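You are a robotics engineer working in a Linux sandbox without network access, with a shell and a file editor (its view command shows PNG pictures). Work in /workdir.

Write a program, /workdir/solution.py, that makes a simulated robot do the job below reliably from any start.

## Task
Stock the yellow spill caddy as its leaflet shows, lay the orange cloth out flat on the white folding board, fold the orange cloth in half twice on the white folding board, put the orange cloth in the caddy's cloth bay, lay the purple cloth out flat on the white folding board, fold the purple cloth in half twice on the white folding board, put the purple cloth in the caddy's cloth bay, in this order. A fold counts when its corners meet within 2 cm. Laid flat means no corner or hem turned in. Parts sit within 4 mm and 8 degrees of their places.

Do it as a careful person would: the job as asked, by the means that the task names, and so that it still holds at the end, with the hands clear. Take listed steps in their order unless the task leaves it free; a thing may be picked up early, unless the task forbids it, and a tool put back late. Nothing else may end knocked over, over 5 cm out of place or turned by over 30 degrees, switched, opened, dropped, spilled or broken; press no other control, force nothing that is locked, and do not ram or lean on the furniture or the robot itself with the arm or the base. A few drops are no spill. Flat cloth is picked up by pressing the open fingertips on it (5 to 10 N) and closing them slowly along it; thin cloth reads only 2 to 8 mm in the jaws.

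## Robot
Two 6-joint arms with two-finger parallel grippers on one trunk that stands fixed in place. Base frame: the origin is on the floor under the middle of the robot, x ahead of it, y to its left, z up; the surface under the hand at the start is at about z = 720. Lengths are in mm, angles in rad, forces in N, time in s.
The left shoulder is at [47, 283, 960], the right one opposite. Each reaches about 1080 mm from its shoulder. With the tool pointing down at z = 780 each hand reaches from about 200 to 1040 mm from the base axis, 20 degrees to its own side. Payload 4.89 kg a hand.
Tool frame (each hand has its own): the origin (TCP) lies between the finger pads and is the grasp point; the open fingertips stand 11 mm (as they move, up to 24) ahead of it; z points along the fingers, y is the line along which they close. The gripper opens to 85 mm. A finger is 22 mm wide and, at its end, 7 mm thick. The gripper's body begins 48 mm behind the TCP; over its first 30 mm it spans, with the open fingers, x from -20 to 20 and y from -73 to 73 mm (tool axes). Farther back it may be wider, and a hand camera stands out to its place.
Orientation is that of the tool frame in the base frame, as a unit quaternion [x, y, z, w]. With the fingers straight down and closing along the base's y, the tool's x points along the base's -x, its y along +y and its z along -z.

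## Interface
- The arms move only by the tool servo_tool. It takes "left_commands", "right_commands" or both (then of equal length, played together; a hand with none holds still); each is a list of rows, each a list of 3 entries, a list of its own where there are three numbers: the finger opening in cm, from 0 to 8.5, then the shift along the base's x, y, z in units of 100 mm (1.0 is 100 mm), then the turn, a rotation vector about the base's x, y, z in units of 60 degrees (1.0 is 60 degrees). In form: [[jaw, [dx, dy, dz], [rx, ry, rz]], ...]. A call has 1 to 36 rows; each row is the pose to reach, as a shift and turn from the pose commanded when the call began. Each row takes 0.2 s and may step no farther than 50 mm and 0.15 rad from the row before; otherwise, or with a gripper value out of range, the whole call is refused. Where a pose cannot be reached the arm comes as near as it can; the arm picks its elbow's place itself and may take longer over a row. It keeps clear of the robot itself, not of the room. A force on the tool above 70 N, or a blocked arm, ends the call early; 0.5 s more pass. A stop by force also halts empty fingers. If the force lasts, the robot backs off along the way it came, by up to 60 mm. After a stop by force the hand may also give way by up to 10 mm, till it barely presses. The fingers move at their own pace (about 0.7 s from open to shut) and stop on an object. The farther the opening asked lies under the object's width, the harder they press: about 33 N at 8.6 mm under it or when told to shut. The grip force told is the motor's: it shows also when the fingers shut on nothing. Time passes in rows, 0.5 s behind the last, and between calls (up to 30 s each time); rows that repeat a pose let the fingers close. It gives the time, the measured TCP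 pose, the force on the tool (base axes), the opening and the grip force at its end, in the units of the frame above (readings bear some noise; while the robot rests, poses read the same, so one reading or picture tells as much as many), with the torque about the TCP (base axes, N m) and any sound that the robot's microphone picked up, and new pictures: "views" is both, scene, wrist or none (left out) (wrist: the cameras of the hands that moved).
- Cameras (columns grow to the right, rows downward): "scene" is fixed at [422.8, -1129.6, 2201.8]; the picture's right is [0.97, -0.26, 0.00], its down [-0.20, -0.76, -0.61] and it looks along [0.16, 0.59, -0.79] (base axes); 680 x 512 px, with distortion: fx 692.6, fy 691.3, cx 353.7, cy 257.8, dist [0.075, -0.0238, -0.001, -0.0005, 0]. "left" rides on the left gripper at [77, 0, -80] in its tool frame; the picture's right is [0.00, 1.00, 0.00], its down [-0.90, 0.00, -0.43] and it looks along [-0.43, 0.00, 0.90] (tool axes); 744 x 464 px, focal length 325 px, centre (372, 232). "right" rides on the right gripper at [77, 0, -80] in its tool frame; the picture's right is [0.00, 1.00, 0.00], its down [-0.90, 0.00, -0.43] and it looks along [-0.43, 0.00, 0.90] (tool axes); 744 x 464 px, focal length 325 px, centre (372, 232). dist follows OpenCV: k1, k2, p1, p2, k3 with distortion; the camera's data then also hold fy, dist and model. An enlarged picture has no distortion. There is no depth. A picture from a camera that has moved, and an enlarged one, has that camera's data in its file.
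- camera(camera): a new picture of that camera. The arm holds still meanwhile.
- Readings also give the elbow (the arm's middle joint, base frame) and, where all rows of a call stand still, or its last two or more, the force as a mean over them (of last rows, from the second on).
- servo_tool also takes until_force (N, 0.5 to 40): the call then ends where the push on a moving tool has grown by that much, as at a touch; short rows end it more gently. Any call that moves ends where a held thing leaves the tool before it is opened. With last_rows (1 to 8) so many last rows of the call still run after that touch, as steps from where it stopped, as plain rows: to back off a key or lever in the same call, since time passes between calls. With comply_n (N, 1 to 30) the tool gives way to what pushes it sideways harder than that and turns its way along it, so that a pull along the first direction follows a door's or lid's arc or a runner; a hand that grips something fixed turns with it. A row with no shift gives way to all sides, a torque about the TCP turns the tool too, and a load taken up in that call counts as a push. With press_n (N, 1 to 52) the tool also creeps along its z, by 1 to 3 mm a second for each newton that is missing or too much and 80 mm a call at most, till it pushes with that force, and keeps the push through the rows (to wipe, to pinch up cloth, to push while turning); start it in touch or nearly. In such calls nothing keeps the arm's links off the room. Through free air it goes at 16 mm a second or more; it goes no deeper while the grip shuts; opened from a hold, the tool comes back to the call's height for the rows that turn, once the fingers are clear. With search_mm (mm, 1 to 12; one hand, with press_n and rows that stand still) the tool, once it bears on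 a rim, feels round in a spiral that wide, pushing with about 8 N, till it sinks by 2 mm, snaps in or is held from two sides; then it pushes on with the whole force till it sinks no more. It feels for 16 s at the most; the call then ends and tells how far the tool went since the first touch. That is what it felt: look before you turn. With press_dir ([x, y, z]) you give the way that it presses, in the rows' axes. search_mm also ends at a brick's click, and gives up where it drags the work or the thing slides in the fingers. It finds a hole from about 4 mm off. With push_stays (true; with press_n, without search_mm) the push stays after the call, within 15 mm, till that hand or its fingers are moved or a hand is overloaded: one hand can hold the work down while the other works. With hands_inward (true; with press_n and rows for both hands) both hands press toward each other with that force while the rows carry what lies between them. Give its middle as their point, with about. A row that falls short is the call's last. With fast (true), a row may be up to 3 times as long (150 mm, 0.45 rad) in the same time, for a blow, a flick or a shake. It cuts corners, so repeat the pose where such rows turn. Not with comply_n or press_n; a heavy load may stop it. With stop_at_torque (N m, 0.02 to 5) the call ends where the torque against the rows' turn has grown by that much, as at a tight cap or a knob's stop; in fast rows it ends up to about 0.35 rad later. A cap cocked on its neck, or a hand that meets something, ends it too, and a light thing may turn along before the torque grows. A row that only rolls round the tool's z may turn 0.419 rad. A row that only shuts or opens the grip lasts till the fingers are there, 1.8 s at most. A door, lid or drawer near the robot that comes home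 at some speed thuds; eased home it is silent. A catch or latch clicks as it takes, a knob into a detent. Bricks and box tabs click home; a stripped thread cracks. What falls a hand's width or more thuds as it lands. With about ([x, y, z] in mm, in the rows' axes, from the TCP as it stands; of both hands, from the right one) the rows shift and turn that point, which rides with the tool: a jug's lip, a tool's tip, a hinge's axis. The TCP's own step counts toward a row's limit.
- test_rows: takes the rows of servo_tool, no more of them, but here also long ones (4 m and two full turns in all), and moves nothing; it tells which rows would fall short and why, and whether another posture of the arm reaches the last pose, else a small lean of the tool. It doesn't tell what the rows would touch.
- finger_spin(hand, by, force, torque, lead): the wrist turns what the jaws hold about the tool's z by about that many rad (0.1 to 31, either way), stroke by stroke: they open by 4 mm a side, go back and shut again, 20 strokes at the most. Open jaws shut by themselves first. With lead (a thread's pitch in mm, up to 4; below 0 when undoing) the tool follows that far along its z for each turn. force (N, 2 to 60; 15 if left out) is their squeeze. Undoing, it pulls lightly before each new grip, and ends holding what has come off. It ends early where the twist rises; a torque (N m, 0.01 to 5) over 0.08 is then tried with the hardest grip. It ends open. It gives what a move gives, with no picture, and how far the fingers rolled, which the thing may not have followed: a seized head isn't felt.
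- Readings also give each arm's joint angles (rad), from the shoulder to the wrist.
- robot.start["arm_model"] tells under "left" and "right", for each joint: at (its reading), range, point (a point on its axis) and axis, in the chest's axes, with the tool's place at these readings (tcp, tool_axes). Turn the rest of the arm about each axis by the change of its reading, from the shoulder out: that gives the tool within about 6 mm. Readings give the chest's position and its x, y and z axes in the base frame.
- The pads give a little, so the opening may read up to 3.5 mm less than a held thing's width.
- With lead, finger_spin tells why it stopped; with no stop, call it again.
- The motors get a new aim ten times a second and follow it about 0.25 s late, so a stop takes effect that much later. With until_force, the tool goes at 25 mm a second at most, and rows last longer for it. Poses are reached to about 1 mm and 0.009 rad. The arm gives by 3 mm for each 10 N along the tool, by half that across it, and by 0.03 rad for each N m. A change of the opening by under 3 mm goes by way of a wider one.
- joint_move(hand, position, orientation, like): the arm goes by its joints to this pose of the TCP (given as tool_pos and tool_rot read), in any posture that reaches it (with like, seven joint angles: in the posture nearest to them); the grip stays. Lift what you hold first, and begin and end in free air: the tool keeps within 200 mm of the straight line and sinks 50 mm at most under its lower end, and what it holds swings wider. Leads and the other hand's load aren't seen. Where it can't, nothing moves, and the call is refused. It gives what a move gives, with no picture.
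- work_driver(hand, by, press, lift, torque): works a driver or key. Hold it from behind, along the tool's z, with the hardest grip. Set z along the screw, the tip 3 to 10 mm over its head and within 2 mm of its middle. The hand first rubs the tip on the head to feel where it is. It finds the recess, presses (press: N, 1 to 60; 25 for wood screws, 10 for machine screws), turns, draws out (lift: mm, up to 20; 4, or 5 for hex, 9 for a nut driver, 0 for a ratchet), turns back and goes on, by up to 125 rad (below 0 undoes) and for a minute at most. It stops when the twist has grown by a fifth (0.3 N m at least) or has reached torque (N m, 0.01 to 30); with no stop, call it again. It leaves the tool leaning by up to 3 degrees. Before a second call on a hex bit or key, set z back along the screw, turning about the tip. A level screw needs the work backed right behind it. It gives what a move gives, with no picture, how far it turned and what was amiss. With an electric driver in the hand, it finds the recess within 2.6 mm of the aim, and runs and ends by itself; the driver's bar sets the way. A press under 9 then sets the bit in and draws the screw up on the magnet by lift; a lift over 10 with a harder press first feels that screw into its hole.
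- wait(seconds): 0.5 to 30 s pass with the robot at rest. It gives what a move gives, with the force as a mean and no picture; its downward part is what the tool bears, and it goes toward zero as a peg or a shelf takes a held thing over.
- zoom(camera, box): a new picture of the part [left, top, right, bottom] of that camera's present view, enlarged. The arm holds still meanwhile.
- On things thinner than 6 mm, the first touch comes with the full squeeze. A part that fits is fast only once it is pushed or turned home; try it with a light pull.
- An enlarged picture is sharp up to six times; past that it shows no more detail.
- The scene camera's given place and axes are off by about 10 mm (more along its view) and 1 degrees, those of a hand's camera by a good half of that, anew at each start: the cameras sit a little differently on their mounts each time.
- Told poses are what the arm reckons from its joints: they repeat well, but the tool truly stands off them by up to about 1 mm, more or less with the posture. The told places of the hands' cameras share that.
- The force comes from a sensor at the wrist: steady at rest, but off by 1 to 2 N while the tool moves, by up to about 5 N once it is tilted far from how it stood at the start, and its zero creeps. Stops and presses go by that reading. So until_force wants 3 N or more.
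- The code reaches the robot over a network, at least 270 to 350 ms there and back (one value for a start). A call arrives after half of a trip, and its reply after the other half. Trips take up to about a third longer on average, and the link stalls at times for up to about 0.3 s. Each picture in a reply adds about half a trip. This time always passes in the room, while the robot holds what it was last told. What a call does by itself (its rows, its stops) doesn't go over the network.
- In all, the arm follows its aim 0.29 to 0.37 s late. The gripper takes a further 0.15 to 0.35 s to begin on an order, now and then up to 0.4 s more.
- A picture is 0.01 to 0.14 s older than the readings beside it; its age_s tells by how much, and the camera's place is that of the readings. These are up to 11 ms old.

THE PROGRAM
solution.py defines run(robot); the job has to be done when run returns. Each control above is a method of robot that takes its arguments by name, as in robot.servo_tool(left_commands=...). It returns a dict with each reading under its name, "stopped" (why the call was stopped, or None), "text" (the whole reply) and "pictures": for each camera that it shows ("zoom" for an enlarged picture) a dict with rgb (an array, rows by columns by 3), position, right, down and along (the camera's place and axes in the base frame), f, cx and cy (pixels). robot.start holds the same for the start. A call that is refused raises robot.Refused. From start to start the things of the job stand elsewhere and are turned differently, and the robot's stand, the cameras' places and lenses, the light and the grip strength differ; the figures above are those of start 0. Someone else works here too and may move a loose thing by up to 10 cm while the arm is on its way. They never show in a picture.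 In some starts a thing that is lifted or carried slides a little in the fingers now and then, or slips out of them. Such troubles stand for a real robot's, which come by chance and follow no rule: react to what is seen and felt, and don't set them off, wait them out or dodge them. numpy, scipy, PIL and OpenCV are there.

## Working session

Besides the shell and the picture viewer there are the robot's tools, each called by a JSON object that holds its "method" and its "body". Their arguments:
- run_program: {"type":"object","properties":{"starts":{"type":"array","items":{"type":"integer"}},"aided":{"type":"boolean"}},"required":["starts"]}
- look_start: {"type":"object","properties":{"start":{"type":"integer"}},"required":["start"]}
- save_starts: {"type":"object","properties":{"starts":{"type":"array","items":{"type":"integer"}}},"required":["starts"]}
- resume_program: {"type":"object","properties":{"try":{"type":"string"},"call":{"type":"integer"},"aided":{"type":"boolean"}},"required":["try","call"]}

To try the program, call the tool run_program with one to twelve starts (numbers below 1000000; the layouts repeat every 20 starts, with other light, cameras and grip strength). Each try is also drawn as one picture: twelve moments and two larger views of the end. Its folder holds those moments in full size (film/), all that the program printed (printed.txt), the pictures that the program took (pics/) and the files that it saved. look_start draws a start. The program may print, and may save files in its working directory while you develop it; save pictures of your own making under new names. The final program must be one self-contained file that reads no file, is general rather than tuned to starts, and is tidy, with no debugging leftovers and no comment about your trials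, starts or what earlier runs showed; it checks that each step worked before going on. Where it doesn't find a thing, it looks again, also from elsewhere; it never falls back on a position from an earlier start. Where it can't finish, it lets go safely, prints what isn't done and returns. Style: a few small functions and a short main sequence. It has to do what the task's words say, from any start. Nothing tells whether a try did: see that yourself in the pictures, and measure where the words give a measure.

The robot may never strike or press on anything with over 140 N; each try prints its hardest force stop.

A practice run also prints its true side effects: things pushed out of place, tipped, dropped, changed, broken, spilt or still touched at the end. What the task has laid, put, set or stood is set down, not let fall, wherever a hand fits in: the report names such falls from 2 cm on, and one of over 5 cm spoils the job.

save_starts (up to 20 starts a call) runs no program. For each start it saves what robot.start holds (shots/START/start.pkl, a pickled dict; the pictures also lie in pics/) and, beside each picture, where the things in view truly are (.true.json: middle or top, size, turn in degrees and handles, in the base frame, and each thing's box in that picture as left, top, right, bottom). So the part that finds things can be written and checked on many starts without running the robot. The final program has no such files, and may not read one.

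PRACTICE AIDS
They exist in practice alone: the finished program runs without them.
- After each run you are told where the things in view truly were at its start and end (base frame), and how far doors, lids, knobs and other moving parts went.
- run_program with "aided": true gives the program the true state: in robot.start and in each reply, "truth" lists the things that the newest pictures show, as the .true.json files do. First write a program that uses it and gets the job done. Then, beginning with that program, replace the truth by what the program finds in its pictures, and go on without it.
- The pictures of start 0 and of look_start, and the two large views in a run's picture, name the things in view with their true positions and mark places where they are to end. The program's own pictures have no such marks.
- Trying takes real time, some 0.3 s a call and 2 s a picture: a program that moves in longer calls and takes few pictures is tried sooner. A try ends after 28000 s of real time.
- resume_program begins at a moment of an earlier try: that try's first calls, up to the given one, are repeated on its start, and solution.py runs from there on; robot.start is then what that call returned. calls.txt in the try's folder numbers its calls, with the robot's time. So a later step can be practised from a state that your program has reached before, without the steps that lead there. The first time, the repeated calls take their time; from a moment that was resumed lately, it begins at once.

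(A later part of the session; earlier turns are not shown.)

```bash
cd /workdir; cat src/e_sight.py src/f_cloth.py
```

```text
# ---------------------------------------------------------------- seeing the cloths

CLOTH_SIZE = 280.0
ABOVE_FINGERS = np.array([-0.154, 0.0, 0.988])
# A colour belongs to the cloth if all rows of its tests weigh it above zero.
Cloth = namedtuple('Cloth', 'name tests')
CLOTHS = [Cloth('orange cloth', [(1, -1.6, 0), (1, 0, -1.6), (-0.1, 1, -0.8)]),
          Cloth('purple cloth', [(0, -1.3, 1), (1, -1, 0), (-0.9, 0, 1)])]
# A point of the outline: the bearing into the cloth, the angle between its edges, and how much of its tip is missing.
Corner = namedtuple('Corner', 'xy inward angle blunt')


def cloth_outline(view, cloth, centre, half, z=BOARD_Z + 2, least=2500):
    """The outline of the cloth's largest patch, in steps of 1 mm and anticlockwise; None if none shows."""
    plan = Plan(view, centre, half, z, min(1.0, half / 160))
    rgb = cv2.GaussianBlur(plan.rgb, (0, 0), 1)
    mask = (rgb @ np.float32(cloth.tests).T).min(axis=2) > 0.004
    mask = cv2.morphologyEx(mask.astype(np.uint8), cv2.MORPH_CLOSE, disc(2))
    found = outlines(cv2.morphologyEx(mask, cv2.MORPH_OPEN, disc(1)))
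    if not found or cv2.contourArea(found[0]) * plan.scale ** 2 < least:
        return None
    ring = gaussian_filter1d(plan.xy(found[0][::-1]), 1.2, axis=0, mode='wrap')
    way = np.r_[0, np.cumsum(np.linalg.norm(np.diff(ring, axis=0), axis=1))]
    return np.array([np.interp(np.arange(0, way[-1]), way, column) for column in ring.T]).T


def area(outline):
    return cv2.contourArea(np.float32(outline))


def middle_of(outline):
    m = cv2.moments(np.float32(outline)[:, None])
    return np.array([m['m10'], m['m01']]) / m['m00']


def corners_of(outline, reach=26):
    """The outline's pointed places, anticlockwise."""
    ahead, behind = np.roll(outline, -reach, axis=0) - outline, np.roll(outline, reach, axis=0) - outline
    angles = (heading(behind.T) - heading(ahead.T)) % 360
    corners = []
    for i in np.flatnonzero((angles < 135) & (angles == minimum_filter1d(angles, 2 * reach, mode='wrap'))):
        edges = [outline[(i + way * np.arange(5, reach + 5)) % len(outline)] for way in (1, -1)]
        a, b = (unit(edge[-8:].mean(axis=0) - edge[:8].mean(axis=0)) for edge in edges)
        along = np.linalg.lstsq(np.c_[a, -b], edges[1].mean(axis=0) - edges[0].mean(axis=0), rcond=None)[0][0]
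        tip = edges[0].mean(axis=0) + along * a
        blunt = np.linalg.norm(outline - tip, axis=1).min()
        corners.append(Corner(tip if blunt < 6 else outline[i], heading(a + b), (heading(b) - heading(a)) % 360, blunt))
    return corners


def enlarged(arms, hand, view, outline):
    """An enlarged picture of the part of the view that holds this outline."""
    pixels = view.pixel(np.insert(outline, 2, BOARD_Z, axis=1))
    return arms.look(hand, np.clip([*pixels.min(axis=0) - 12, *pixels.max(axis=0) + 12], 0, [744, 464] * 2))


def find_cloth(arms, cloth, near):
    """The cloth's outline from above, looking at this place first and then all over the table."""
    for spot in (near, [800, 320], [800, -400], [800, 0]):
        for last in (False, False, True):
            hand = 'left' if spot[1] > -140 else 'right'
            make_way(arms, hand)
            view = look_at(arms, hand, at(spot, BOARD_Z), 540, 0, -5, ABOVE_FINGERS)
            outline = cloth_outline(view, cloth, [820, spot[1]], 400)
            if outline is None:
                break
            whole = view.shows(view.pixel(np.insert(outline, 2, BOARD_Z, axis=1))[:, None] + [[0, -4], [0, 4]]).all()
            if last or whole and abs(middle_of(outline)[1] - spot[1]) < 120:
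                sharp = cloth_outline(enlarged(arms, hand, view, outline), cloth, middle_of(outline), np.ptp(outline, axis=0).max())
                return outline if sharp is None else sharp
            spot = middle_of(outline)
    raise Failed(f'the {cloth.name} was not found')


def corner_near(view, cloth, corner, within):
    """The outermost corner near this one that a view from close by shows; this one itself if only cloth shows there."""
    outline = cloth_outline(view, cloth, corner.xy, within + 45, least=400)
    if outline is None or np.linalg.norm(outline - corner.xy, axis=1).min() > within:
        raise Failed(f'the {cloth.name} is not where it should be')
    near = [c for c in corners_of(outline, 22) if np.linalg.norm(c.xy - corner.xy) < within and abs(wrap(c.inward - corner.inward)) < 50]
    print('   close look', corner.xy, [(c.xy, round(c.inward), round(c.angle), round(c.blunt, 1)) for c in near])
    return min(near, key=lambda c: c.xy @ toward(corner.inward), default=corner)


def oddness(corner):
    """Near 0 for what looks like one of the cloth's own corners."""
    return abs(corner.angle - 85) / 20 + corner.blunt / 3


def four_corners(outline):
    """The corners of a four-sided outline, anticlockwise from the near right one; None for another shape."""
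    corners = corners_of(outline)
    if len(corners) < 4:
        return None
    corners = max(combinations(corners, 4), key=lambda four: area([c.xy for c in four]))
    first = np.argmin([c.xy @ toward(45) for c in corners])
    return corners[first:] + corners[:first]


def sides_of(corners):
    points = np.array([c.xy for c in corners])
    return np.linalg.norm(np.roll(points, -1, axis=0) - points, axis=1)


def bulge(outline, corners):
    """How far the outline strays from the straight lines between its corners."""
    polygon = np.float32([c.xy for c in corners])
    return max(abs(cv2.pointPolygonTest(polygon, tuple(p), True)) for p in outline[::4])


# ---------------------------------------------------------------- pinching cloth

BITE = 21.0
CORNER_JAW = 38.0
GATHER = 11.0
TAUT_SPAN = 220.0


def tip_pose(xy, z, rot, jaw):
    """The goal that puts the middle of the fingertips over xy and their lowest edge at z."""
    slant = np.abs(rot.as_matrix()[2])
    return at(xy, z + 9 * slant[0] + (jaw / 2 + 5) * slant[1]) - rot.apply(tip_length(jaw) * UP), rot, jaw


def upright_enough(hand, xy, yaw, best=0):
    """The rotation at this yaw, leaning as nearly by best as may be, with which the hand reaches the place; or None."""
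    rots = (ori(yaw, lean) for lean in sorted(range(-27, 34, 3), key=lambda lean: abs(lean - best)))
    return next((rot for rot in rots if all(in_reach(hand, *tip_pose(xy, z, rot, 0)[:2]) for z in (TABLE_Z, 800))), None)


def rub(arms, drifts, jaw, force):
    """Presses the fingertips on the cloth, and slowly brings the jaws to this opening while the hands drift."""
    arms.go({h: (None, None, None) for h in drifts}, hold=2, press_n=force)
    show(arms, '   press')
    shares = np.minimum(np.arange(1, 11) / 7, 1)
    arms.play({h: [(arms.pos[h] + at(share * np.asarray(drift), 0) + arms.rot[h].apply([0.15 * (row % 2), 0, 0]),
                    arms.rot[h], arms.jaw[h] + share * (jaw - arms.jaw[h])) for row, share in enumerate(shares)]
               for h, drift in drifts.items()}, press_n=force)
    show(arms, '   rubbed')


def pinch(arms, spots, jaw, z, force):
    """Pinches up the cloth; spots gives each hand its place, rotation and drift."""
    arms.go({h: [tip_pose(xy, z + rise, rot, jaw) for rise in (40, 3)] for h, (xy, rot, _) in spots.items()}, step=30)
    rub(arms, {h: spot[2] for h, spot in spots.items()}, 0, force)
    arms.go({h: (arms.pos[h] + 5 * UP, None, 0) for h in spots}, hold=2)
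    slack = [h for h in spots if arms.read(h, 'finger_force') < 18]
    if slack:
        arms.play({h: [(arms.pos[h], arms.rot[h], opening) for opening in (arms.width(h) + 3.2, 0)] for h in slack})
    show(arms, '   pinched')


def rise(arms, hands):
    arms.go({h: (at(arms.pos[h], max(arms.pos[h][2], 810)), None, None) for h in hands}, step=25)


class Hold:
    """The hands that pinch a cloth, moved as one; facing is the bearing from them into the cloth."""

    def __init__(self, arms, hands, facing):
        tips = {h: arms.pos[h] + arms.rot[h].apply(tip_length(0) * UP) for h in hands}
        self.arms, self.facing, self.tilt = arms, facing, 0
        self.xy = np.mean(list(tips.values()), axis=0)[:2]
        self.height = min(tip[2] for tip in tips.values()) - BOARD_Z
        self.offset = {h: spin(-facing).apply(tips[h] - at(self.xy, 0))[:2] for h in hands}
        self.rot = {h: spin(-facing) * arms.rot[h] for h in hands}
        self.check()

    def check(self):
        if min(self.arms.width(h) for h in self.rot) < 0.4:
            raise Failed('the cloth is not in the fingers')

    def pose(self, hand, x, y, facing, height, tilt):
        rot = Rot.from_euler('yz', [-tilt, facing], degrees=True) * self.rot[hand]
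        return tip_pose([x, y] + spin(facing).apply(at(self.offset[hand], 0))[:2], BOARD_Z + height, rot, 0)

    def go(self, *stations, **options):
        """Moves through stations of (place, facing, height over the board, tilt of the tips toward the cloth)."""
        states = [np.r_[self.xy, self.facing, self.height, self.tilt]]
        for xy, facing, height, tilt in stations:
            turn = wrap(facing - states[-1][2])
            states += list(np.linspace(states[-1], [*xy, states[-1][2] + turn, height, tilt], 2 + int(abs(turn) / 20))[1:])
        self.xy, (self.facing, self.height, self.tilt) = states[-1][:2], states[-1][2:]
        touched = self.arms.go({h: [self.pose(h, *state) for state in states[1:]] for h in self.rot}, **options)
        show(self.arms, '   moved')
        if DEBUG.get('views'): [self.arms.look(h) for h in self.rot]
        self.check()
        return touched

    def widen(self, span):
        """Moves the hands apart to this span, or till the cloth is taut between them."""
        self.offset = {h: span / 2 * unit(offset) for h, offset in self.offset.items()}
        if self.go((self.xy, self.facing, self.height, self.tilt), step=1.5, until_force=3):
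            reached = Hold(self.arms, HANDS, self.facing).offset
            self.offset = {h: offset - 2 * unit(offset) for h, offset in reached.items()}


def bite_at(corner):
    return corner.xy + 1.4 * BITE * toward(corner.inward)


def pinch_corners(arms, cloth, corners, lean=0):
    """Pinches up a corner with each of these hands, the ridge along its diagonal, after a look from close by."""
    rots = {h: upright_enough(h, bite_at(c), c.inward, lean) for h, c in corners.items()}
    if any(rot is None for rot in rots.values()):
        raise Failed(f'a corner of the {cloth.name} is out of reach')
    arms.go({h: (at(arms.pos[h], max(arms.pos[h][2], SAFE_Z)), None, None) for h in corners})
    arms.go({h: [tip_pose(c.xy + ahead * toward(c.inward), z, rots[h], CORNER_JAW) for ahead, z in ((-lean, SAFE_Z), (25 - lean, 795))]
             for h, c in corners.items()}, hold=1)
    corners = {h: c._replace(xy=corner_near(arms.look(h), cloth, c, 20).xy) for h, c in corners.items()}
    middle = np.mean([c.xy for c in corners.values()], axis=0)
    drifts = {h: GATHER * unit(middle - c.xy) if len(corners) == 2 else 3 * toward(c.inward) for h, c in corners.items()}
    pinch(arms, {h: (bite_at(c), rots[h], drifts[h]) for h, c in corners.items()}, CORNER_JAW, BOARD_Z + 2, 8)


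def set_down(hold, xy):
    """Lands the held corners and lets go of them."""
    hold.go((xy, hold.facing, 5, min(hold.tilt, 0)), step=18)
    hold.arms.go({h: (None, None, 30) for h in hold.rot}, hold=3)


def stroke_out(arms, hands):
    """Flattens the ridges of two corners just let go, by drawing them outward under the opening fingertips."""
    inward = {h: unit(arms.rot[h].apply([-1, 0, 0]) * [1, 1, 0]) for h in hands}
    arms.go({h: (arms.pos[h] + 14 * inward[h] + 2 * UP, None, None) for h in hands})
    rub(arms, {h: -16 * inward[h] for h in hands}, 54, 3)
    rise(arms, hands)


# ---------------------------------------------------------------- laying a cloth flat

def on_board(outline, board):
    return np.abs(outline - board).max() < BOARD_SIZE / 2 + 5


def lies_flat(outline, board):
    """Whether the cloth shows its full size, four whole corners and straight hems, square on the board."""
    corners = four_corners(outline)
    if corners is None:
        return False
    print('   flat?', round(area(outline) / CLOTH_SIZE ** 2, 3), sides_of(corners), round(bulge(outline, corners), 1),
          [(round(c.angle), round(c.blunt, 1)) for c in corners])
    return (area(outline) > 0.895 * CLOTH_SIZE ** 2 and sides_of(corners).min() > CLOTH_SIZE - 22
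            and all(c.blunt < 5 and c.angle < 110 for c in corners) and bulge(outline, corners) < 20
            and on_board(outline, board) and abs(wrap(heading(corners[3].xy - corners[0].xy) - 90)) < 20)


def can_pinch(hand, corner):
    return corner.xy[1] * SIDE[hand] > -215 and upright_enough(hand, bite_at(corner), corner.inward) is not None


def best_pair(outline, doubts):
    """The two points that are likeliest the ends of the near or the far hem, or None."""
    options = []
    for left, right in permutations(corners_of(outline), 2):
        hem, span = heading(left.xy - right.xy), np.linalg.norm(left.xy - right.xy)
        turn = np.sign((middle_of(outline) - right.xy) @ toward(hem + 90))
        skew = max(abs(wrap(left.inward - hem - 135 * turn)), abs(wrap(right.inward - hem - 45 * turn)))
        if 130 < span < CLOTH_SIZE + 12 and abs(wrap(hem - 90)) < 50 and skew < 60 and can_pinch('left', left):
            cost = doubts(left) + doubts(right) + skew / 25 + max(0, np.linalg.norm(right.xy - SHOULDER['right'][:2]) - 920) / 50
            options.append((cost, {'left': left, 'right': right}, hem + 90 * turn))
    print('   pairs', [(round(c, 1), p['left'].xy.round(), p['right'].xy.round()) for c, p, _ in sorted(options, key=lambda o: o[0])[:3]])
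    return min(options, key=lambda option: option[0], default=(None, None, None))[1:]


def fetch(arms, cloth, pair, board):
    """With the left hand, draws the right one of two corners away from the other and toward the board."""
    corner = pair['right']
    pinch_corners(arms, cloth, {'left': corner})
    hold = Hold(arms, ['left'], corner.inward)
    way = heading(pair['left'].xy - board + [110, 0])
    goal = pair['left'].xy - (CLOTH_SIZE - 45) * toward(way)
    hold.go((hold.xy, hold.facing, 25, 0), (goal, way + wrap(corner.inward - way) / 2, 25, 0), step=20)
    set_down(hold, goal)
    rise(arms, ['left'])


def spread(arms, cloth, pair, facing, board):
    """Holds the cloth taut by two corners and draws it onto the board, away from the side that they are on."""
    pinch_corners(arms, cloth, pair)
    hold, far = Hold(arms, HANDS, facing), abs(wrap(facing)) > 90
    hold.rot = {h: ori(45 * SIDE[h] * (1 if far else -1)) for h in HANDS}
    facing, end = 180 * far, board + [112, 0] if far else board - [CLOTH_SIZE / 2, 0]
    hold.go((hold.xy + 10 * toward(hold.facing), hold.facing, 70, 0), ((hold.xy + board) / 2 - [70, 0], facing, 220, 0),
            (board - [100, 0], facing, 320, 0))
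    hold.widen(TAUT_SPAN)
    way = ((-250, 290, 0), (-250, 120, 0), (-170, 70, 0), (90, 20, 0)) if far else ((150, 290, 22), (120, 240, 22), (-60, 50, 0))
    hold.go(*((board + [x, 0], facing, z, tilt) for x, z, tilt in way), step=28)
    set_down(hold, end)
    stroke_out(arms, HANDS)


def trail(hold, board):
    """Lays a cloth that one hand holds across the board, and lets go."""
    tilt = -22 if 'left' in hold.rot else -10
    hold.go((hold.xy, hold.facing, max(250, hold.height), 0), (board + [-60, 170], 100, 370, 0), (board + [-20, -60], 100, 70, tilt), step=30)
    set_down(hold, board + [0, -150])
    rise(hold.arms, list(hold.rot))


def drag(arms, cloth, outline, doubts, board):
    """Brings a bunched cloth onto the board by its likeliest corner."""
    options = [(doubts(corner) - SIDE[hand] * corner.xy[1] / 1000, hand, corner)
               for corner, hand in product(corners_of(outline), HANDS) if can_pinch(hand, corner)]
    if not options:
        raise Failed(f'no corner of the {cloth.name} can be reached')
    _, hand, corner = min(options, key=lambda option: option[0])
    print('   drag', hand, corner)
    make_way(arms, hand)
    pinch_corners(arms, cloth, {hand: corner})
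    trail(Hold(arms, [hand], corner.inward), board)


def open_out(arms, cloth, outline, board, held):
    """Makes one move toward laying the cloth flat on the board; gives the places where corners were let go."""
    rng = np.random.default_rng(int(arms.reply['time']))

    def doubts(corner):
        """Corners that hung free in the last move are less likely to be turned in than those that were held."""
        return oddness(corner) + 3 * any(np.linalg.norm(corner.xy - xy) < 60 for xy in held) + rng.uniform(0, 0.3)

    pair, facing = best_pair(outline, doubts)
    if pair is None:
        drag(arms, cloth, outline, doubts, board)
    elif not can_pinch('right', pair['right']) or np.linalg.norm(pair['left'].xy - pair['right'].xy) < 190:
        fetch(arms, cloth, pair, board)
    else:
        spread(arms, cloth, pair, facing, board)
        return [arms.pos[h][:2] for h in HANDS]
    return []


def let_go(arms, board):
    """Ends a failed move: a cloth that still hangs from a hand is laid on the board, and the hands are parked."""
    holding = [h for h in HANDS if arms.jaw[h] == 0 and arms.width(h) > 0.4 and (arms.pos[h][2] > 810 or arms.pos[h][0] < 600)][:1]
    free = [h for h in HANDS if h not in holding]
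    arms.go({h: (None, None, max(30, arms.jaw[h])) for h in free}, hold=2)
    park(arms, *free)
    for h in holding:
        trail(Hold(arms, [h], heading(arms.rot[h].apply([-1, 0, 0]))), board)
        park(arms, h)
```

```bash
cd /workdir; cat src/g_fold.py src/dev.py tmp/full.py build.sh res.sh short.sh
```

```text
# ---------------------------------------------------------------- folding

FIRST_SPINE = -42.0


def fold(arms, cloth, outline, facing, lean, hem, way):
    """Hangs the cloth by the two corners that face this way, draws its other end over the table's edge to the hem's place,
    and sets the held corners on the lying ones."""
    corners = sorted(four_corners(outline), key=lambda c: c.xy @ toward(facing))[:2]
    right, left = sorted(corners, key=lambda c: c.xy @ toward(facing + 90))
    facing, width = heading(left.xy - right.xy) - 90, np.linalg.norm(left.xy - right.xy)
    pinch_corners(arms, cloth, {'left': left._replace(inward=facing - 45), 'right': right._replace(inward=facing + 45)}, lean)
    hold = Hold(arms, HANDS, facing)
    peek(arms, 'pinched')
    edge = np.array([530, hem[1]])
    hold.go((hold.xy, facing, 25, 0), (hold.xy + 30 * toward(facing), facing, 275, 0), (edge, 0, 275, 0), step=28, hold=2)
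    peek(arms, 'hang')
    end = hem + 190 * toward(way)
    hold.go((edge, 0, 110, 0), (edge + [200, 0], 0, 110, 0), (end - 45 * toward(way / 2), way * 0.7, 110, 4), (end, way, 110, 8), step=20, hold=1)
    peek(arms, 'dragged')
    hold.go((hem + 150 * toward(way), way, 90, 0), (hem + 85 * toward(way), way, 60, 0), step=15, hold=1)
    lying = [corner_near(arms.look(h), cloth, Corner(hem + SIDE[h] * width / 2 * toward(way + 90), way - 45 * SIDE[h], 90, 0), 55).xy
             for h in HANDS]
    facing = heading(lying[0] - lying[1]) - 90
    target = (np.mean(lying, axis=0) if lean == 0 else lying[0] + width / 2 * toward(facing - 90)) + (BITE + 1) * toward(facing)
    hold.go((target + 8 * toward(facing), facing, 22, 0), (target, facing, 6, 0), step=15)
    peek(arms, 'landed')
    rub(arms, {h: GATHER * toward(facing + 90 * SIDE[h]) for h in HANDS}, CORNER_JAW + 4, 3)
    rise(arms, HANDS)


def fold_once(arms, cloth, outline, board):
    """Leaves the strip aslant, so that both hands can reach its end."""
    fold(arms, cloth, outline, 0, 0, board + [-28, 15] - 70 * toward(FIRST_SPINE), FIRST_SPINE)


def fold_again(arms, cloth, outline, board):
    fold(arms, cloth, outline, FIRST_SPINE + 90, 30, board - [90, 30], 0)


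def is_folded(outline, length):
    """Whether the outline is that of the cloth folded to half its width and to this length."""
    corners = four_corners(outline)
    if corners is None:
        return False
    sides = np.sort(sides_of(corners))
    print('   folded?', length, round(area(outline) / (length * CLOTH_SIZE / 2), 3), sides, round(bulge(outline, corners), 1))
    return (np.abs(sides - [CLOTH_SIZE / 2, CLOTH_SIZE / 2, length, length]).max() < 20 and bulge(outline, corners) < 20
            and 0.8 < area(outline) / (length * CLOTH_SIZE / 2) < 1.12)


# ---------------------------------------------------------------- stowing

CARRY_JAW = 50.0


def in_bay(outline, caddy):
    offset = outline - caddy.place(0, BAY_ROW)
    return (np.abs(np.c_[offset @ toward(caddy.yaw), offset @ toward(caddy.yaw - 90)]) < BAY_HALF + 12).all()


def put_in_bay(arms, cloth, outline, caddy, along):
    """Takes the folded cloth by its last fold and draws it, trailing, over the caddy's wall into the bay."""
    middle, facing = middle_of(outline), caddy.yaw + 90
    out = 0 if middle[1] > -70 else facing - 180
    a, b = sorted((corner.xy for corner in four_corners(outline)), key=lambda xy: xy @ toward(out))[2:]
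    out += wrap(heading(a - b) + 90 - out, 180)
    line = outline[np.abs((outline - middle) @ toward(out + 90)) < 10]
    spot = middle + (((line - middle) @ toward(out)).max() - CARRY_JAW / 2 + 1) * toward(out)
    wall, end = BAY_ROW - BAY_HALF[1], caddy.place(along, BAY_ROW + BAY_HALF[1] - 46)
    farthest = max(end, caddy.place(along, wall - 40), key=lambda xy: np.linalg.norm(xy - SHOULDER['right'][:2]))
    rot = upright_enough('right', farthest, caddy.yaw)
    if rot is None:
        raise Failed('the bay is out of reach')
    rot = spin(out + 180 - facing) * rot
    make_way(arms, 'right')
    arms.go({'right': tip_pose(spot, 840, rot, CARRY_JAW)})
    pinch(arms, {'right': (spot, rot, 3 * toward(out))}, CARRY_JAW, BOARD_Z + 8, 10)
    hold = Hold(arms, ['right'], out + 180)
    way = [(caddy.place(along, wall + across), facing, z, 0) for across, z in ((-120, 25), (-40, 48), (40, 48))]
    way = [station for station in way if (station[0] - hold.xy) @ toward(facing) < 0]
    hold.go((hold.xy + 12 * toward(out), hold.facing, 20 if len(way) == 3 else 48, 0), *way, (end, facing, 22, -9), step=18)
    set_down(hold, end)
    rise(arms, ['right'])


def stow_cloth(arms, cloth, board, caddy, along):
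    """Looks at the cloth again and again, each time making the next move that it is ready for."""
    near, held, folds = [800, 320], [], 0
    for _ in range(22):
        if arms.reply['time'] > DEBUG.get('cap', 1e9): raise Failed('time cap')
        try:
            outline = find_cloth(arms, cloth, near)
            near = board
            verdict('seen %d' % folds)
            if lies_flat(outline, board):
                folds = 1
                fold_once(arms, cloth, outline, board)
            elif folds and is_folded(outline, CLOTH_SIZE):
                folds = 2
                fold_again(arms, cloth, outline, board)
            elif folds == 2 and is_folded(outline, CLOTH_SIZE / 2):
                if in_bay(outline, caddy):
                    return caddy
                caddy = locate_caddy(arms)
                near = caddy.place(along, BAY_ROW)
                put_in_bay(arms, cloth, outline, caddy, along)
            else:
                if DEBUG.get('strict') and folds: raise SystemExit
                folds, held = 0, open_out(arms, cloth, outline, board, held)
        except Failed as trouble:
            print('TROUBLE', cloth.name, trouble, arms.reply['time'])
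            let_go(arms, board)
    raise Failed(f'the {cloth.name} is not folded in the bay')
import re


def show(A, tag=''):
    r = A.reply
    print(tag, 't=%.1f' % r['time'], *['%s %s F%s w%.1f g%.0f;' % (h[0], np.int32(np.round(r[h+'_tool_pos'])), np.int32(np.round(r[h+'_force'])), r[h+'_grip_width'], r[h+'_finger_force']) for h in HANDS if r[h+'_grip_width'] < 84], r['stopped'] or '')

np.set_printoptions(precision=1, suppress=True, linewidth=200)
_print = print
def print(*a, **k):
    with open('log.txt', 'a') as f:
        f.write(re.sub(r'(\.\d\d)\d+', r'\1', ' '.join(map(str, a)).replace('np.float64', '').replace('array', '')) + '\n')
    if a and str(a[0]).startswith(('TROUBLE', 'Not done', 'DONE')): _print(*a, **k)

_look = Arms.look
def _peek(self, hand, box=None):
    r = self.robot.camera(camera=hand) if box is None else self.robot.zoom(camera=hand, box=[int(b) for b in box])
    for t in r.get('truth', []):
        if t['name'] == DEBUG.get('cloth'):
            c = np.array(t['own_corners']); DEBUG['true'] = t
            d = np.linalg.norm(c[:, None] - c[None], axis=2)[np.triu_indices(4, 1)]
            if DEBUG.get('lastc') == c.tolist(): continue
            DEBUG['lastc'] = c.tolist()
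            print('      true', c.astype(int).tolist(), 'open', t['lies_open'], 'top', t['top_z'], 'd', d.round().astype(int))
    return View(r['pictures'][hand if box is None else 'zoom'], self.mount[hand], self.gain[hand])
Arms.look = _peek

def verdict(tag):
    t = DEBUG.get('true')
    if t:
        c = np.array(t['own_corners']); d = np.linalg.norm(c[:, None] - c[None], axis=2)[np.triu_indices(4, 1)]
        print('==', tag, t['name'][:6], 'open', t['lies_open'], 'top', t['top_z'], np.sort(d).round().astype(int))

def peek(arms, tag, hand='left'):
    if DEBUG.get('cloth'):
        print('   peek', tag); arms.look(hand)

def run(robot):
    global THICK_RIDGE
    arms = Arms(robot); DEBUG['cap'] = 1150
    variant = int(abs(arms.pos['left'][0]) * 10) % 4
    try:
        park(arms, *HANDS)
        board = np.mean([calibrate(arms, hand) for hand in HANDS], axis=0)
        print('CAL', board, arms.mount, arms.gain)
        caddy = stock_caddy(arms)
        print('CADDY', caddy, arms.reply['time'])
        for cloth, along in zip(CLOTHS, (78, -78)):
            DEBUG['cloth'] = cloth.name; DEBUG.pop('true', None)
            THICK_RIDGE = [Ridge(56, 15, 9, 7), Ridge(42, 15, 9, 7), Ridge(56, 15, 5, 7), Ridge(42, 15, 5, 7)][variant % 4]
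            print('VARIANT', cloth.name, THICK_RIDGE); variant += 1
            caddy = stow_cloth(arms, cloth, board, caddy, along)
            print('DONE', cloth.name, arms.reply['time'])
    except (Failed, robot.Refused) as trouble:
        print('Not done:', trouble)
    park(arms, *HANDS)
#!/bin/bash
# build.sh: sources + dev helpers + the run() given on stdin
cd /workdir; cat src/[a-y]_*.py src/dev.py - > solution.py; python3 -m py_compile solution.py
#!/bin/bash
# res.sh calfile cloth_index < body
(echo; echo "def run(robot):"; echo "    arms = Arms(robot); board = np.array([785., 30]); cloth = CLOTHS[$2]; DEBUG['cloth'] = cloth.name"; cat tmp/$1; cat -) | ./build.sh
#!/bin/bash
# short.sh [rundir]: the log without the routine lines
d=${1:-$(ls -d /workdir/runs/* | tail -1)}; grep -v "moved\|press\|rubbed" $d/log.txt | sed 's/F\[[^]]*\]//g; s/  */ /g; s/ d \[.*//' | cut -c1-140
```

```bash
cd /workdir; cat src/b_calib.py src/c_parts.py
```

```text
# ---------------------------------------------------------------- board and calibration

def find_board(view):
    """Centre and corners of the white board, or None."""
    plan = Plan(view, view.point([372, 200], BOARD_Z), 400, BOARD_Z, 2.0)
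    pale = plan.rgb.min(axis=2)
    mask = cv2.morphologyEx((pale > 0.68 * np.percentile(pale, 92)).astype(np.uint8), cv2.MORPH_OPEN, disc(16))
    for outline in outlines(mask):
        rect = cv2.minAreaRect(plan.xy(outline).astype(np.float32))
        if np.abs(np.array(rect[1]) - BOARD_SIZE).max() < 25:
            return np.array(rect[0]), cv2.boxPoints(rect)
    return None


def find_dot(view, near):
    """Pixel of the board's screw head near this place, or None."""
    plan = Plan(view, near, 26, BOARD_Z, 0.5)
    grey = cv2.GaussianBlur(plan.rgb.mean(axis=2), (0, 0), 1)
    around = cv2.morphologyEx(grey, cv2.MORPH_CLOSE, disc(13))
    dark = 1 - grey / (around + 1e-3)
    for outline in outlines((dark > 0.17) & (around > 0.6 * np.percentile(grey, 80))):
        middle, radius = cv2.minEnclosingCircle(outline)
        if 5 < radius < 10.5 and cv2.contourArea(outline) > 2.1 * radius ** 2:
            weight = dark * cv2.circle(np.zeros_like(dark), np.int32(np.round(middle)), int(radius + 3), 1, -1)
            m = cv2.moments(np.maximum(weight - 0.06, 0))
            return view.pixel(at(plan.xy([m['m10'] / m['m00'], m['m01'] / m['m00']]), BOARD_Z))
    return None


def fit_mount(views, dots):
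    """The mount error that makes all views agree on the board's four screw heads, or None."""
    seen = [(view.picture, i, find_dot(view, dot)) for view in views for i, dot in enumerate(dots)]
    seen = [s for s in seen if s[2] is not None]
    middle = dots.mean(axis=0)
    bearings = heading(dots[0] - middle) + 90 * np.round((heading((dots - middle).T) - heading(dots[0] - middle)) / 90)

    def misses(p):
        places = p[6:9] + [at(DOT_RADIUS * toward(b + p[9]), 0) for b in bearings]
        errors = [View(picture, p[:6]).pixel(places[i]) - pixel for picture, i, pixel in seen]
        return np.r_[np.ravel(errors), p[:3] / 40, p[3:6] / 3, (p[8] - BOARD_Z) / 2]

    fit = least_squares(misses, np.r_[np.zeros(6), middle, BOARD_Z, 0], loss='soft_l1', f_scale=0.4)
    fit = least_squares(misses, fit.x, loss='cauchy', f_scale=0.4)
    return fit.x[:6] if (np.abs(fit.fun[:-7]) < 0.8).sum() >= 20 else None


def calibrate(arms, hand):
    """Finds the board, and from it the hand camera's mount error and colour cast; gives the board's centre."""
    side = SIDE[hand]
    for spot in ([780, 0], [780, 150 * side], [700, -100 * side], [860, 0]):
        views = [look_at(arms, hand, at(spot, TABLE_Z), 390, -15 * side, -10)]
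        board = find_board(views[0])
        if board is None:
            continue
        centre, corners = board
        for yaw, lean in ((-60, 8), (-110, -5), (-20, 20), (35, -10)):
            views.append(look_at(arms, hand, at(centre, BOARD_Z), 350, yaw * side, lean))
        mount = fit_mount(views, centre + 0.93 * (corners - centre))
        if mount is not None:
            arms.mount[hand] = mount
            white = np.median(Plan(views[0], centre, 120, BOARD_Z, 4).rgb.reshape(-1, 3), axis=0)
            arms.gain[hand] = 0.8 / white
            park(arms, hand)
            return find_board(View(views[0].picture, mount))[0]
    raise Failed('the folding board was not found')


# ---------------------------------------------------------------- finding the caddy and the tubes

CADDY_TOP = 750.0
BAY_Z = 724.0
CADDY_HALF = np.array([165.0, 122.0])
BAY_HALF = np.array([160.0, 86.0])
HOLE_ROW = 88.0
BAY_ROW = -31.0
CAP_HEIGHT = 15.0
LABEL_HALF_ANGLE = 74.0
# In the leaflet's order; hole is the place of its hole along the caddy, shades its range of brightness.
Tube = namedtuple('Tube', 'name radius height hole hue shades')
TUBES = [Tube('granule shaker', 23.5, 105, 130.5, 115, (0.08, 1.2)),
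         Tube('degreaser bottle', 19.0, 95, 63.7, 228, (0.1, 1.2)),
         Tube('glove tube', 16.0, 85, 4.0, 178, (0.1, 1.2)),
         Tube('waste bag tube', 13.0, 85, -50.0, None, (-0.1, 0.21)),
         Tube('test strip tube', 10.5, 70, -97.7, 0, (0.14, 1.2)),
         Tube('bag tie tube', 8.5, 75, -140.7, None, (0.13, 0.64))]


class Caddy(namedtuple('Caddy', 'centre yaw')):
    """Pose of the caddy; yaw points along the holes toward the largest."""

    def place(self, along, across):
        return self.centre + along * toward(self.yaw) + across * toward(self.yaw - 90)


def slopes(image, soft, blur=1.0):
    """Two channels of unit arrows toward the brighter side, shorter where the slope is under soft."""
    smooth = cv2.GaussianBlur(image.astype(np.float32), (0, 0), blur)
    arrows = np.dstack(np.gradient(smooth)[::-1])
    return arrows / np.sqrt((arrows ** 2).sum(axis=2, keepdims=True) + np.float32(soft ** 2))


def match(arrows, shape):
    """For each pixel, how well (up to 1) the arrows fit the edges of a bright shape centred there."""
    edges = np.dstack(np.gradient(cv2.GaussianBlur(shape.astype(np.float32), (0, 0), 0.6))[::-1])
    edges /= np.linalg.norm(edges, axis=2).sum()
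    return sum(cv2.filter2D(arrows[..., i], -1, edges[..., i], borderType=cv2.BORDER_CONSTANT) for i in (0, 1))


def round_shape(radius):
    steps = np.arange(-int(radius) - 4, int(radius) + 5)
    return np.clip(radius + 0.5 - np.hypot(*np.meshgrid(steps, steps)), 0, 1)


def peak(score):
    """Value and sub-pixel place (column, row) of the highest score."""
    row, col = np.unravel_index(score[1:-1, 1:-1].argmax(), np.subtract(score.shape, 2))
    patch = score[row:row + 3, col:col + 3]
    shift = [(a - c) / (2 * min(a - 2 * b + c, -1e-9)) for a, b, c in (patch[1], patch[:, 1])]
    return float(patch[1, 1]), np.array([col + 1, row + 1]) + np.clip(shift, -0.5, 0.5)


def yellowness(rgb):
    return np.maximum(np.minimum(rgb[..., 0], 1.5 * rgb[..., 1]) - rgb[..., 2], 0)


def colour_likeness(rgb, hue, shades):
    """From 0 to 1: how like this hue (None for black, grey and white) and range of brightness."""
    bright = rgb.max(axis=-1)
    like = ramp(bright, shades[0] - 0.04, shades[0] + 0.04) * ramp(bright, shades[1] + 0.04, shades[1] - 0.04)
    if hue is None:
        greenish = (rgb[..., 1] - rgb[..., 0]) / (bright + 0.15)
        return like * ramp(greenish, 0.11, 0.06) * ramp(np.ptp(rgb, axis=-1) / (bright + 0.15), 0.4, 0.28)
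    hsv = cv2.cvtColor(rgb.astype(np.float32), cv2.COLOR_RGB2HSV)
    return like * ramp(hsv[..., 1], 0.32, 0.5) * ramp(np.abs(wrap(hsv[..., 0] - hue)), 35, 23)


def caddy_shape(yaw, scale):
    """The caddy's top face as a plan shows it."""
    steps = np.arange(-int(212 / scale), int(212 / scale) + 1) * scale
    grid = np.dstack(np.meshgrid(steps, steps))
    along, across = grid @ toward(yaw), grid @ toward(yaw - 90)
    depth = np.minimum(CADDY_HALF[0] - np.abs(along), CADDY_HALF[1] - np.abs(across))
    depth = np.minimum(depth, np.maximum(np.abs(along) - BAY_HALF[0], np.abs(across - BAY_ROW) - BAY_HALF[1]))
    for tube in TUBES:
        depth = np.minimum(depth, np.hypot(along - tube.hole, across - HOLE_ROW) - tube.radius - 1.5)
    return np.clip(depth / scale + 0.5, 0, 1)


def find_caddy(view, caddy, spread=180, least=0.4):
    """The caddy's pose, turned from the given one by spread at most, or None."""
    for scale, half, turns in ((3.0, 330, np.arange(-spread, spread + 1, 3)), (1.5, 225, np.arange(-2, 2.1, 0.4))):
        plan = Plan(view, caddy.centre, half, CADDY_TOP, scale)
        arrows = slopes(yellowness(plan.rgb), 0.015, 0.7)
        score, spot, yaw = max(((*peak(match(arrows, caddy_shape(yaw, scale))), yaw) for yaw in caddy.yaw + turns),
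                               key=lambda found: found[0])
        caddy = Caddy(plan.xy(spot), yaw)
    DEBUG['caddy'] = score
    return caddy if score > least else None


def find_hole(view, tube, near):
    """Centre of the tube's empty hole, if it shows within a few mm of this place; else None."""
    plan = Plan(view, near, tube.radius + 12, CADDY_TOP - 1.5, 0.4)
    score, spot = peak(-match(slopes(yellowness(plan.rgb), 0.012, 1.5), round_shape((tube.radius + 1.2) / 0.4)))
    DEBUG['hole'] = score
    return plan.xy(spot) if score > 0.5 and np.linalg.norm(plan.xy(spot) - near) < 6 else None


def tube_wall(view, tube, xy, bearings, heights):
    """The tube's wall unrolled: a row a height, a column a bearing."""
    angle, z = np.meshgrid(np.radians(bearings), heights)
    return view.sample(np.dstack([xy[0] + tube.radius * np.cos(angle), xy[1] + tube.radius * np.sin(angle), z]))


def find_tube(view, tube, near, half, foot=TABLE_Z):
    """Where the tube stands upright within half of this place, or None."""
    scale = 0.5 if half < 80 else 1.0
    plan = Plan(view, near, half + tube.radius, foot + tube.height, scale)
    pale = plan.rgb.min(axis=2)
    inner = round_shape(0.8 * tube.radius / scale)
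    white = cv2.filter2D(np.clip(pale / 0.55, 0, 1), -1, inner / inner.sum())
    scores = match(slopes(pale, 0.012 * scale, 0.7 / scale), round_shape((tube.radius - 0.8) / scale)) * white ** 2
    found = []
    for _ in range(3):
        score, spot = peak(scores)
        xy = plan.xy(spot)
        cv2.circle(scores, np.int32(spot), int(tube.radius / scale), 0, -1)
        wall = tube_wall(view, tube, xy, heading(view.centre[:2] - xy) + np.arange(-30, 31, 10),
                         foot + tube.height - CAP_HEIGHT - np.arange(3, 9))
        found.append((score - 0.3 + 0.3 * colour_likeness(wall, tube.hue, tube.shades).mean(), xy))
    DEBUG['tube'] = found
    score, xy = max(found, key=lambda f: f[0])
    return xy if score > 0.55 else None


def find_label(view, tube, xy, foot):
    """The bearing that the tube's label faces."""
    bearings = heading(view.centre[:2] - xy) + np.arange(-62, 63)
    rows = tube_wall(view, tube, xy, bearings, foot + np.arange(35, tube.height - 26, 0.5))
    pale = cv2.GaussianBlur(np.percentile(rows.min(axis=2), 80, axis=0)[None], (0, 0), 2)[0]
    rise = np.log((pale[12:] + 0.1) / (pale[:-12] + 0.1))
    edge = np.abs(rise).argmax()
    DEBUG['label'] = rise[edge]
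    if abs(rise[edge]) < 0.2:
        return bearings[62] + (0 if pale.mean() > 0.3 else 180)
    return bearings[edge + 6] + np.sign(rise[edge]) * LABEL_HALF_ANGLE


def likeness(view, tube):
    """For each pixel: how like the tube's body it is, how like its cap, either, and whether it shows."""
    rgb = cv2.GaussianBlur(view.picture['rgb'] * view.gain / 255, (0, 0), 0.7)
    body = colour_likeness(rgb, tube.hue, tube.shades)
    cap = colour_likeness(rgb, None, (0.4, 2)) * (1 - 0.6 * body)
    shown = view.shows(np.dstack(np.meshgrid(np.arange(rgb.shape[1]), np.arange(rgb.shape[0]))))
    maps = np.dstack([body, cap, np.maximum(body, cap)]) - 0.5
    return cv2.GaussianBlur(maps * shown[..., None], (0, 0), 1)


def tube_ends(tube, guesses):
    """Foot and axis for rows of (x, y of the middle, lowest z, bearing, rise)."""
    bearing, rise = np.radians(guesses[:, 3:].T)
    axis = np.c_[np.cos(bearing) * np.cos(rise), np.sin(bearing) * np.cos(rise), np.sin(rise)]
    z = guesses[:, 2] + tube.radius * np.abs(np.cos(rise)) + tube.height / 2 * np.abs(np.sin(rise))
    return np.c_[guesses[:, :2], z] - axis * tube.height / 2, axis


def pose_scores(view, maps, tube, guesses):
    """How well each guess puts the tube's colours inside its outline and other colours outside."""
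    foot, axis = tube_ends(tube, guesses)
    sight = view.centre - foot - axis * tube.height / 2
    side = np.cross(axis, sight)
    side /= np.linalg.norm(side, axis=1, keepdims=True)
    front = np.cross(side, axis)
    rim = front * np.sign((axis * sight).sum(axis=1, keepdims=True))
    r, h = tube.radius, tube.height

    def fit(points, kind):
        col, row = np.round(view.pixel(points)).astype(int).T
        return maps[row.clip(0, maps.shape[0] - 1), col.clip(0, maps.shape[1] - 1), kind]

    total = 0
    stations = [(2, 0), (14, 0), (28, 0), (h / 2, 2), (h - 23, 0), (h - 18, 0), (h - 12, 1), (h - 3, 1)]
    for along, kind in stations:
        middle = foot + axis * along
        total += sum(fit(middle + r * (s * side + np.sqrt(1 - s * s) * front), kind) for s in (-0.8, 0, 0.8))
        total -= sum(fit(middle + (r + 2.5) * s * side, kind % 2) for s in (-1, 1))
    total -= 3 * fit(foot - 2.5 * axis + (r + 1) * rim, 0) + 3 * fit(foot + (h + 2.5) * axis - (r + 1) * rim, 1)
    total += 3 * fit(foot + (h - 1) * axis - (r - 2) * rim * (rim * front).sum(axis=1, keepdims=True).clip(0), 1)
    return total / 24.5


def fit_tube(views, tube, near, spread):
    """The score (up to 1) and the row (see tube_ends) that best explain the views, however the tube lies."""
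    rng = np.random.default_rng(0)
    maps = [likeness(view, tube) for view in views]

    def scores(guesses):
        guesses[:, 2] = guesses[:, 2].clip(TABLE_Z, CADDY_TOP)
        guesses[:, 4] = guesses[:, 4].clip(-90, 90)
        return np.mean([pose_scores(v, m, tube, guesses) for v, m in zip(views, maps)], axis=0)

    count = 60000
    guesses = np.c_[near[:2] + rng.uniform(-spread, spread, (count, 2)),
                    rng.choice([TABLE_Z, BAY_Z, CADDY_TOP], count, p=[0.45, 0.45, 0.1]),
                    rng.uniform(-180, 180, count), rng.choice([-30, 0, 0, 0, 0, 25, 50, 90], count)]
    guesses = guesses[np.argsort(-scores(guesses))[:60]]
    for size in np.geomspace(1, 0.04, 36):
        tries = guesses[:, None] + rng.normal(size=(len(guesses), 60, 5)) * size * [8, 8, 5, 25, 20]
        tries[:, 0] = guesses
        marks = scores(tries.reshape(-1, 5)).reshape(len(guesses), -1)
        guesses = tries[np.arange(len(guesses)), marks.argmax(axis=1)]
    return marks.max(), guesses[marks.max(axis=1).argmax()]
DEBUG = {}
```

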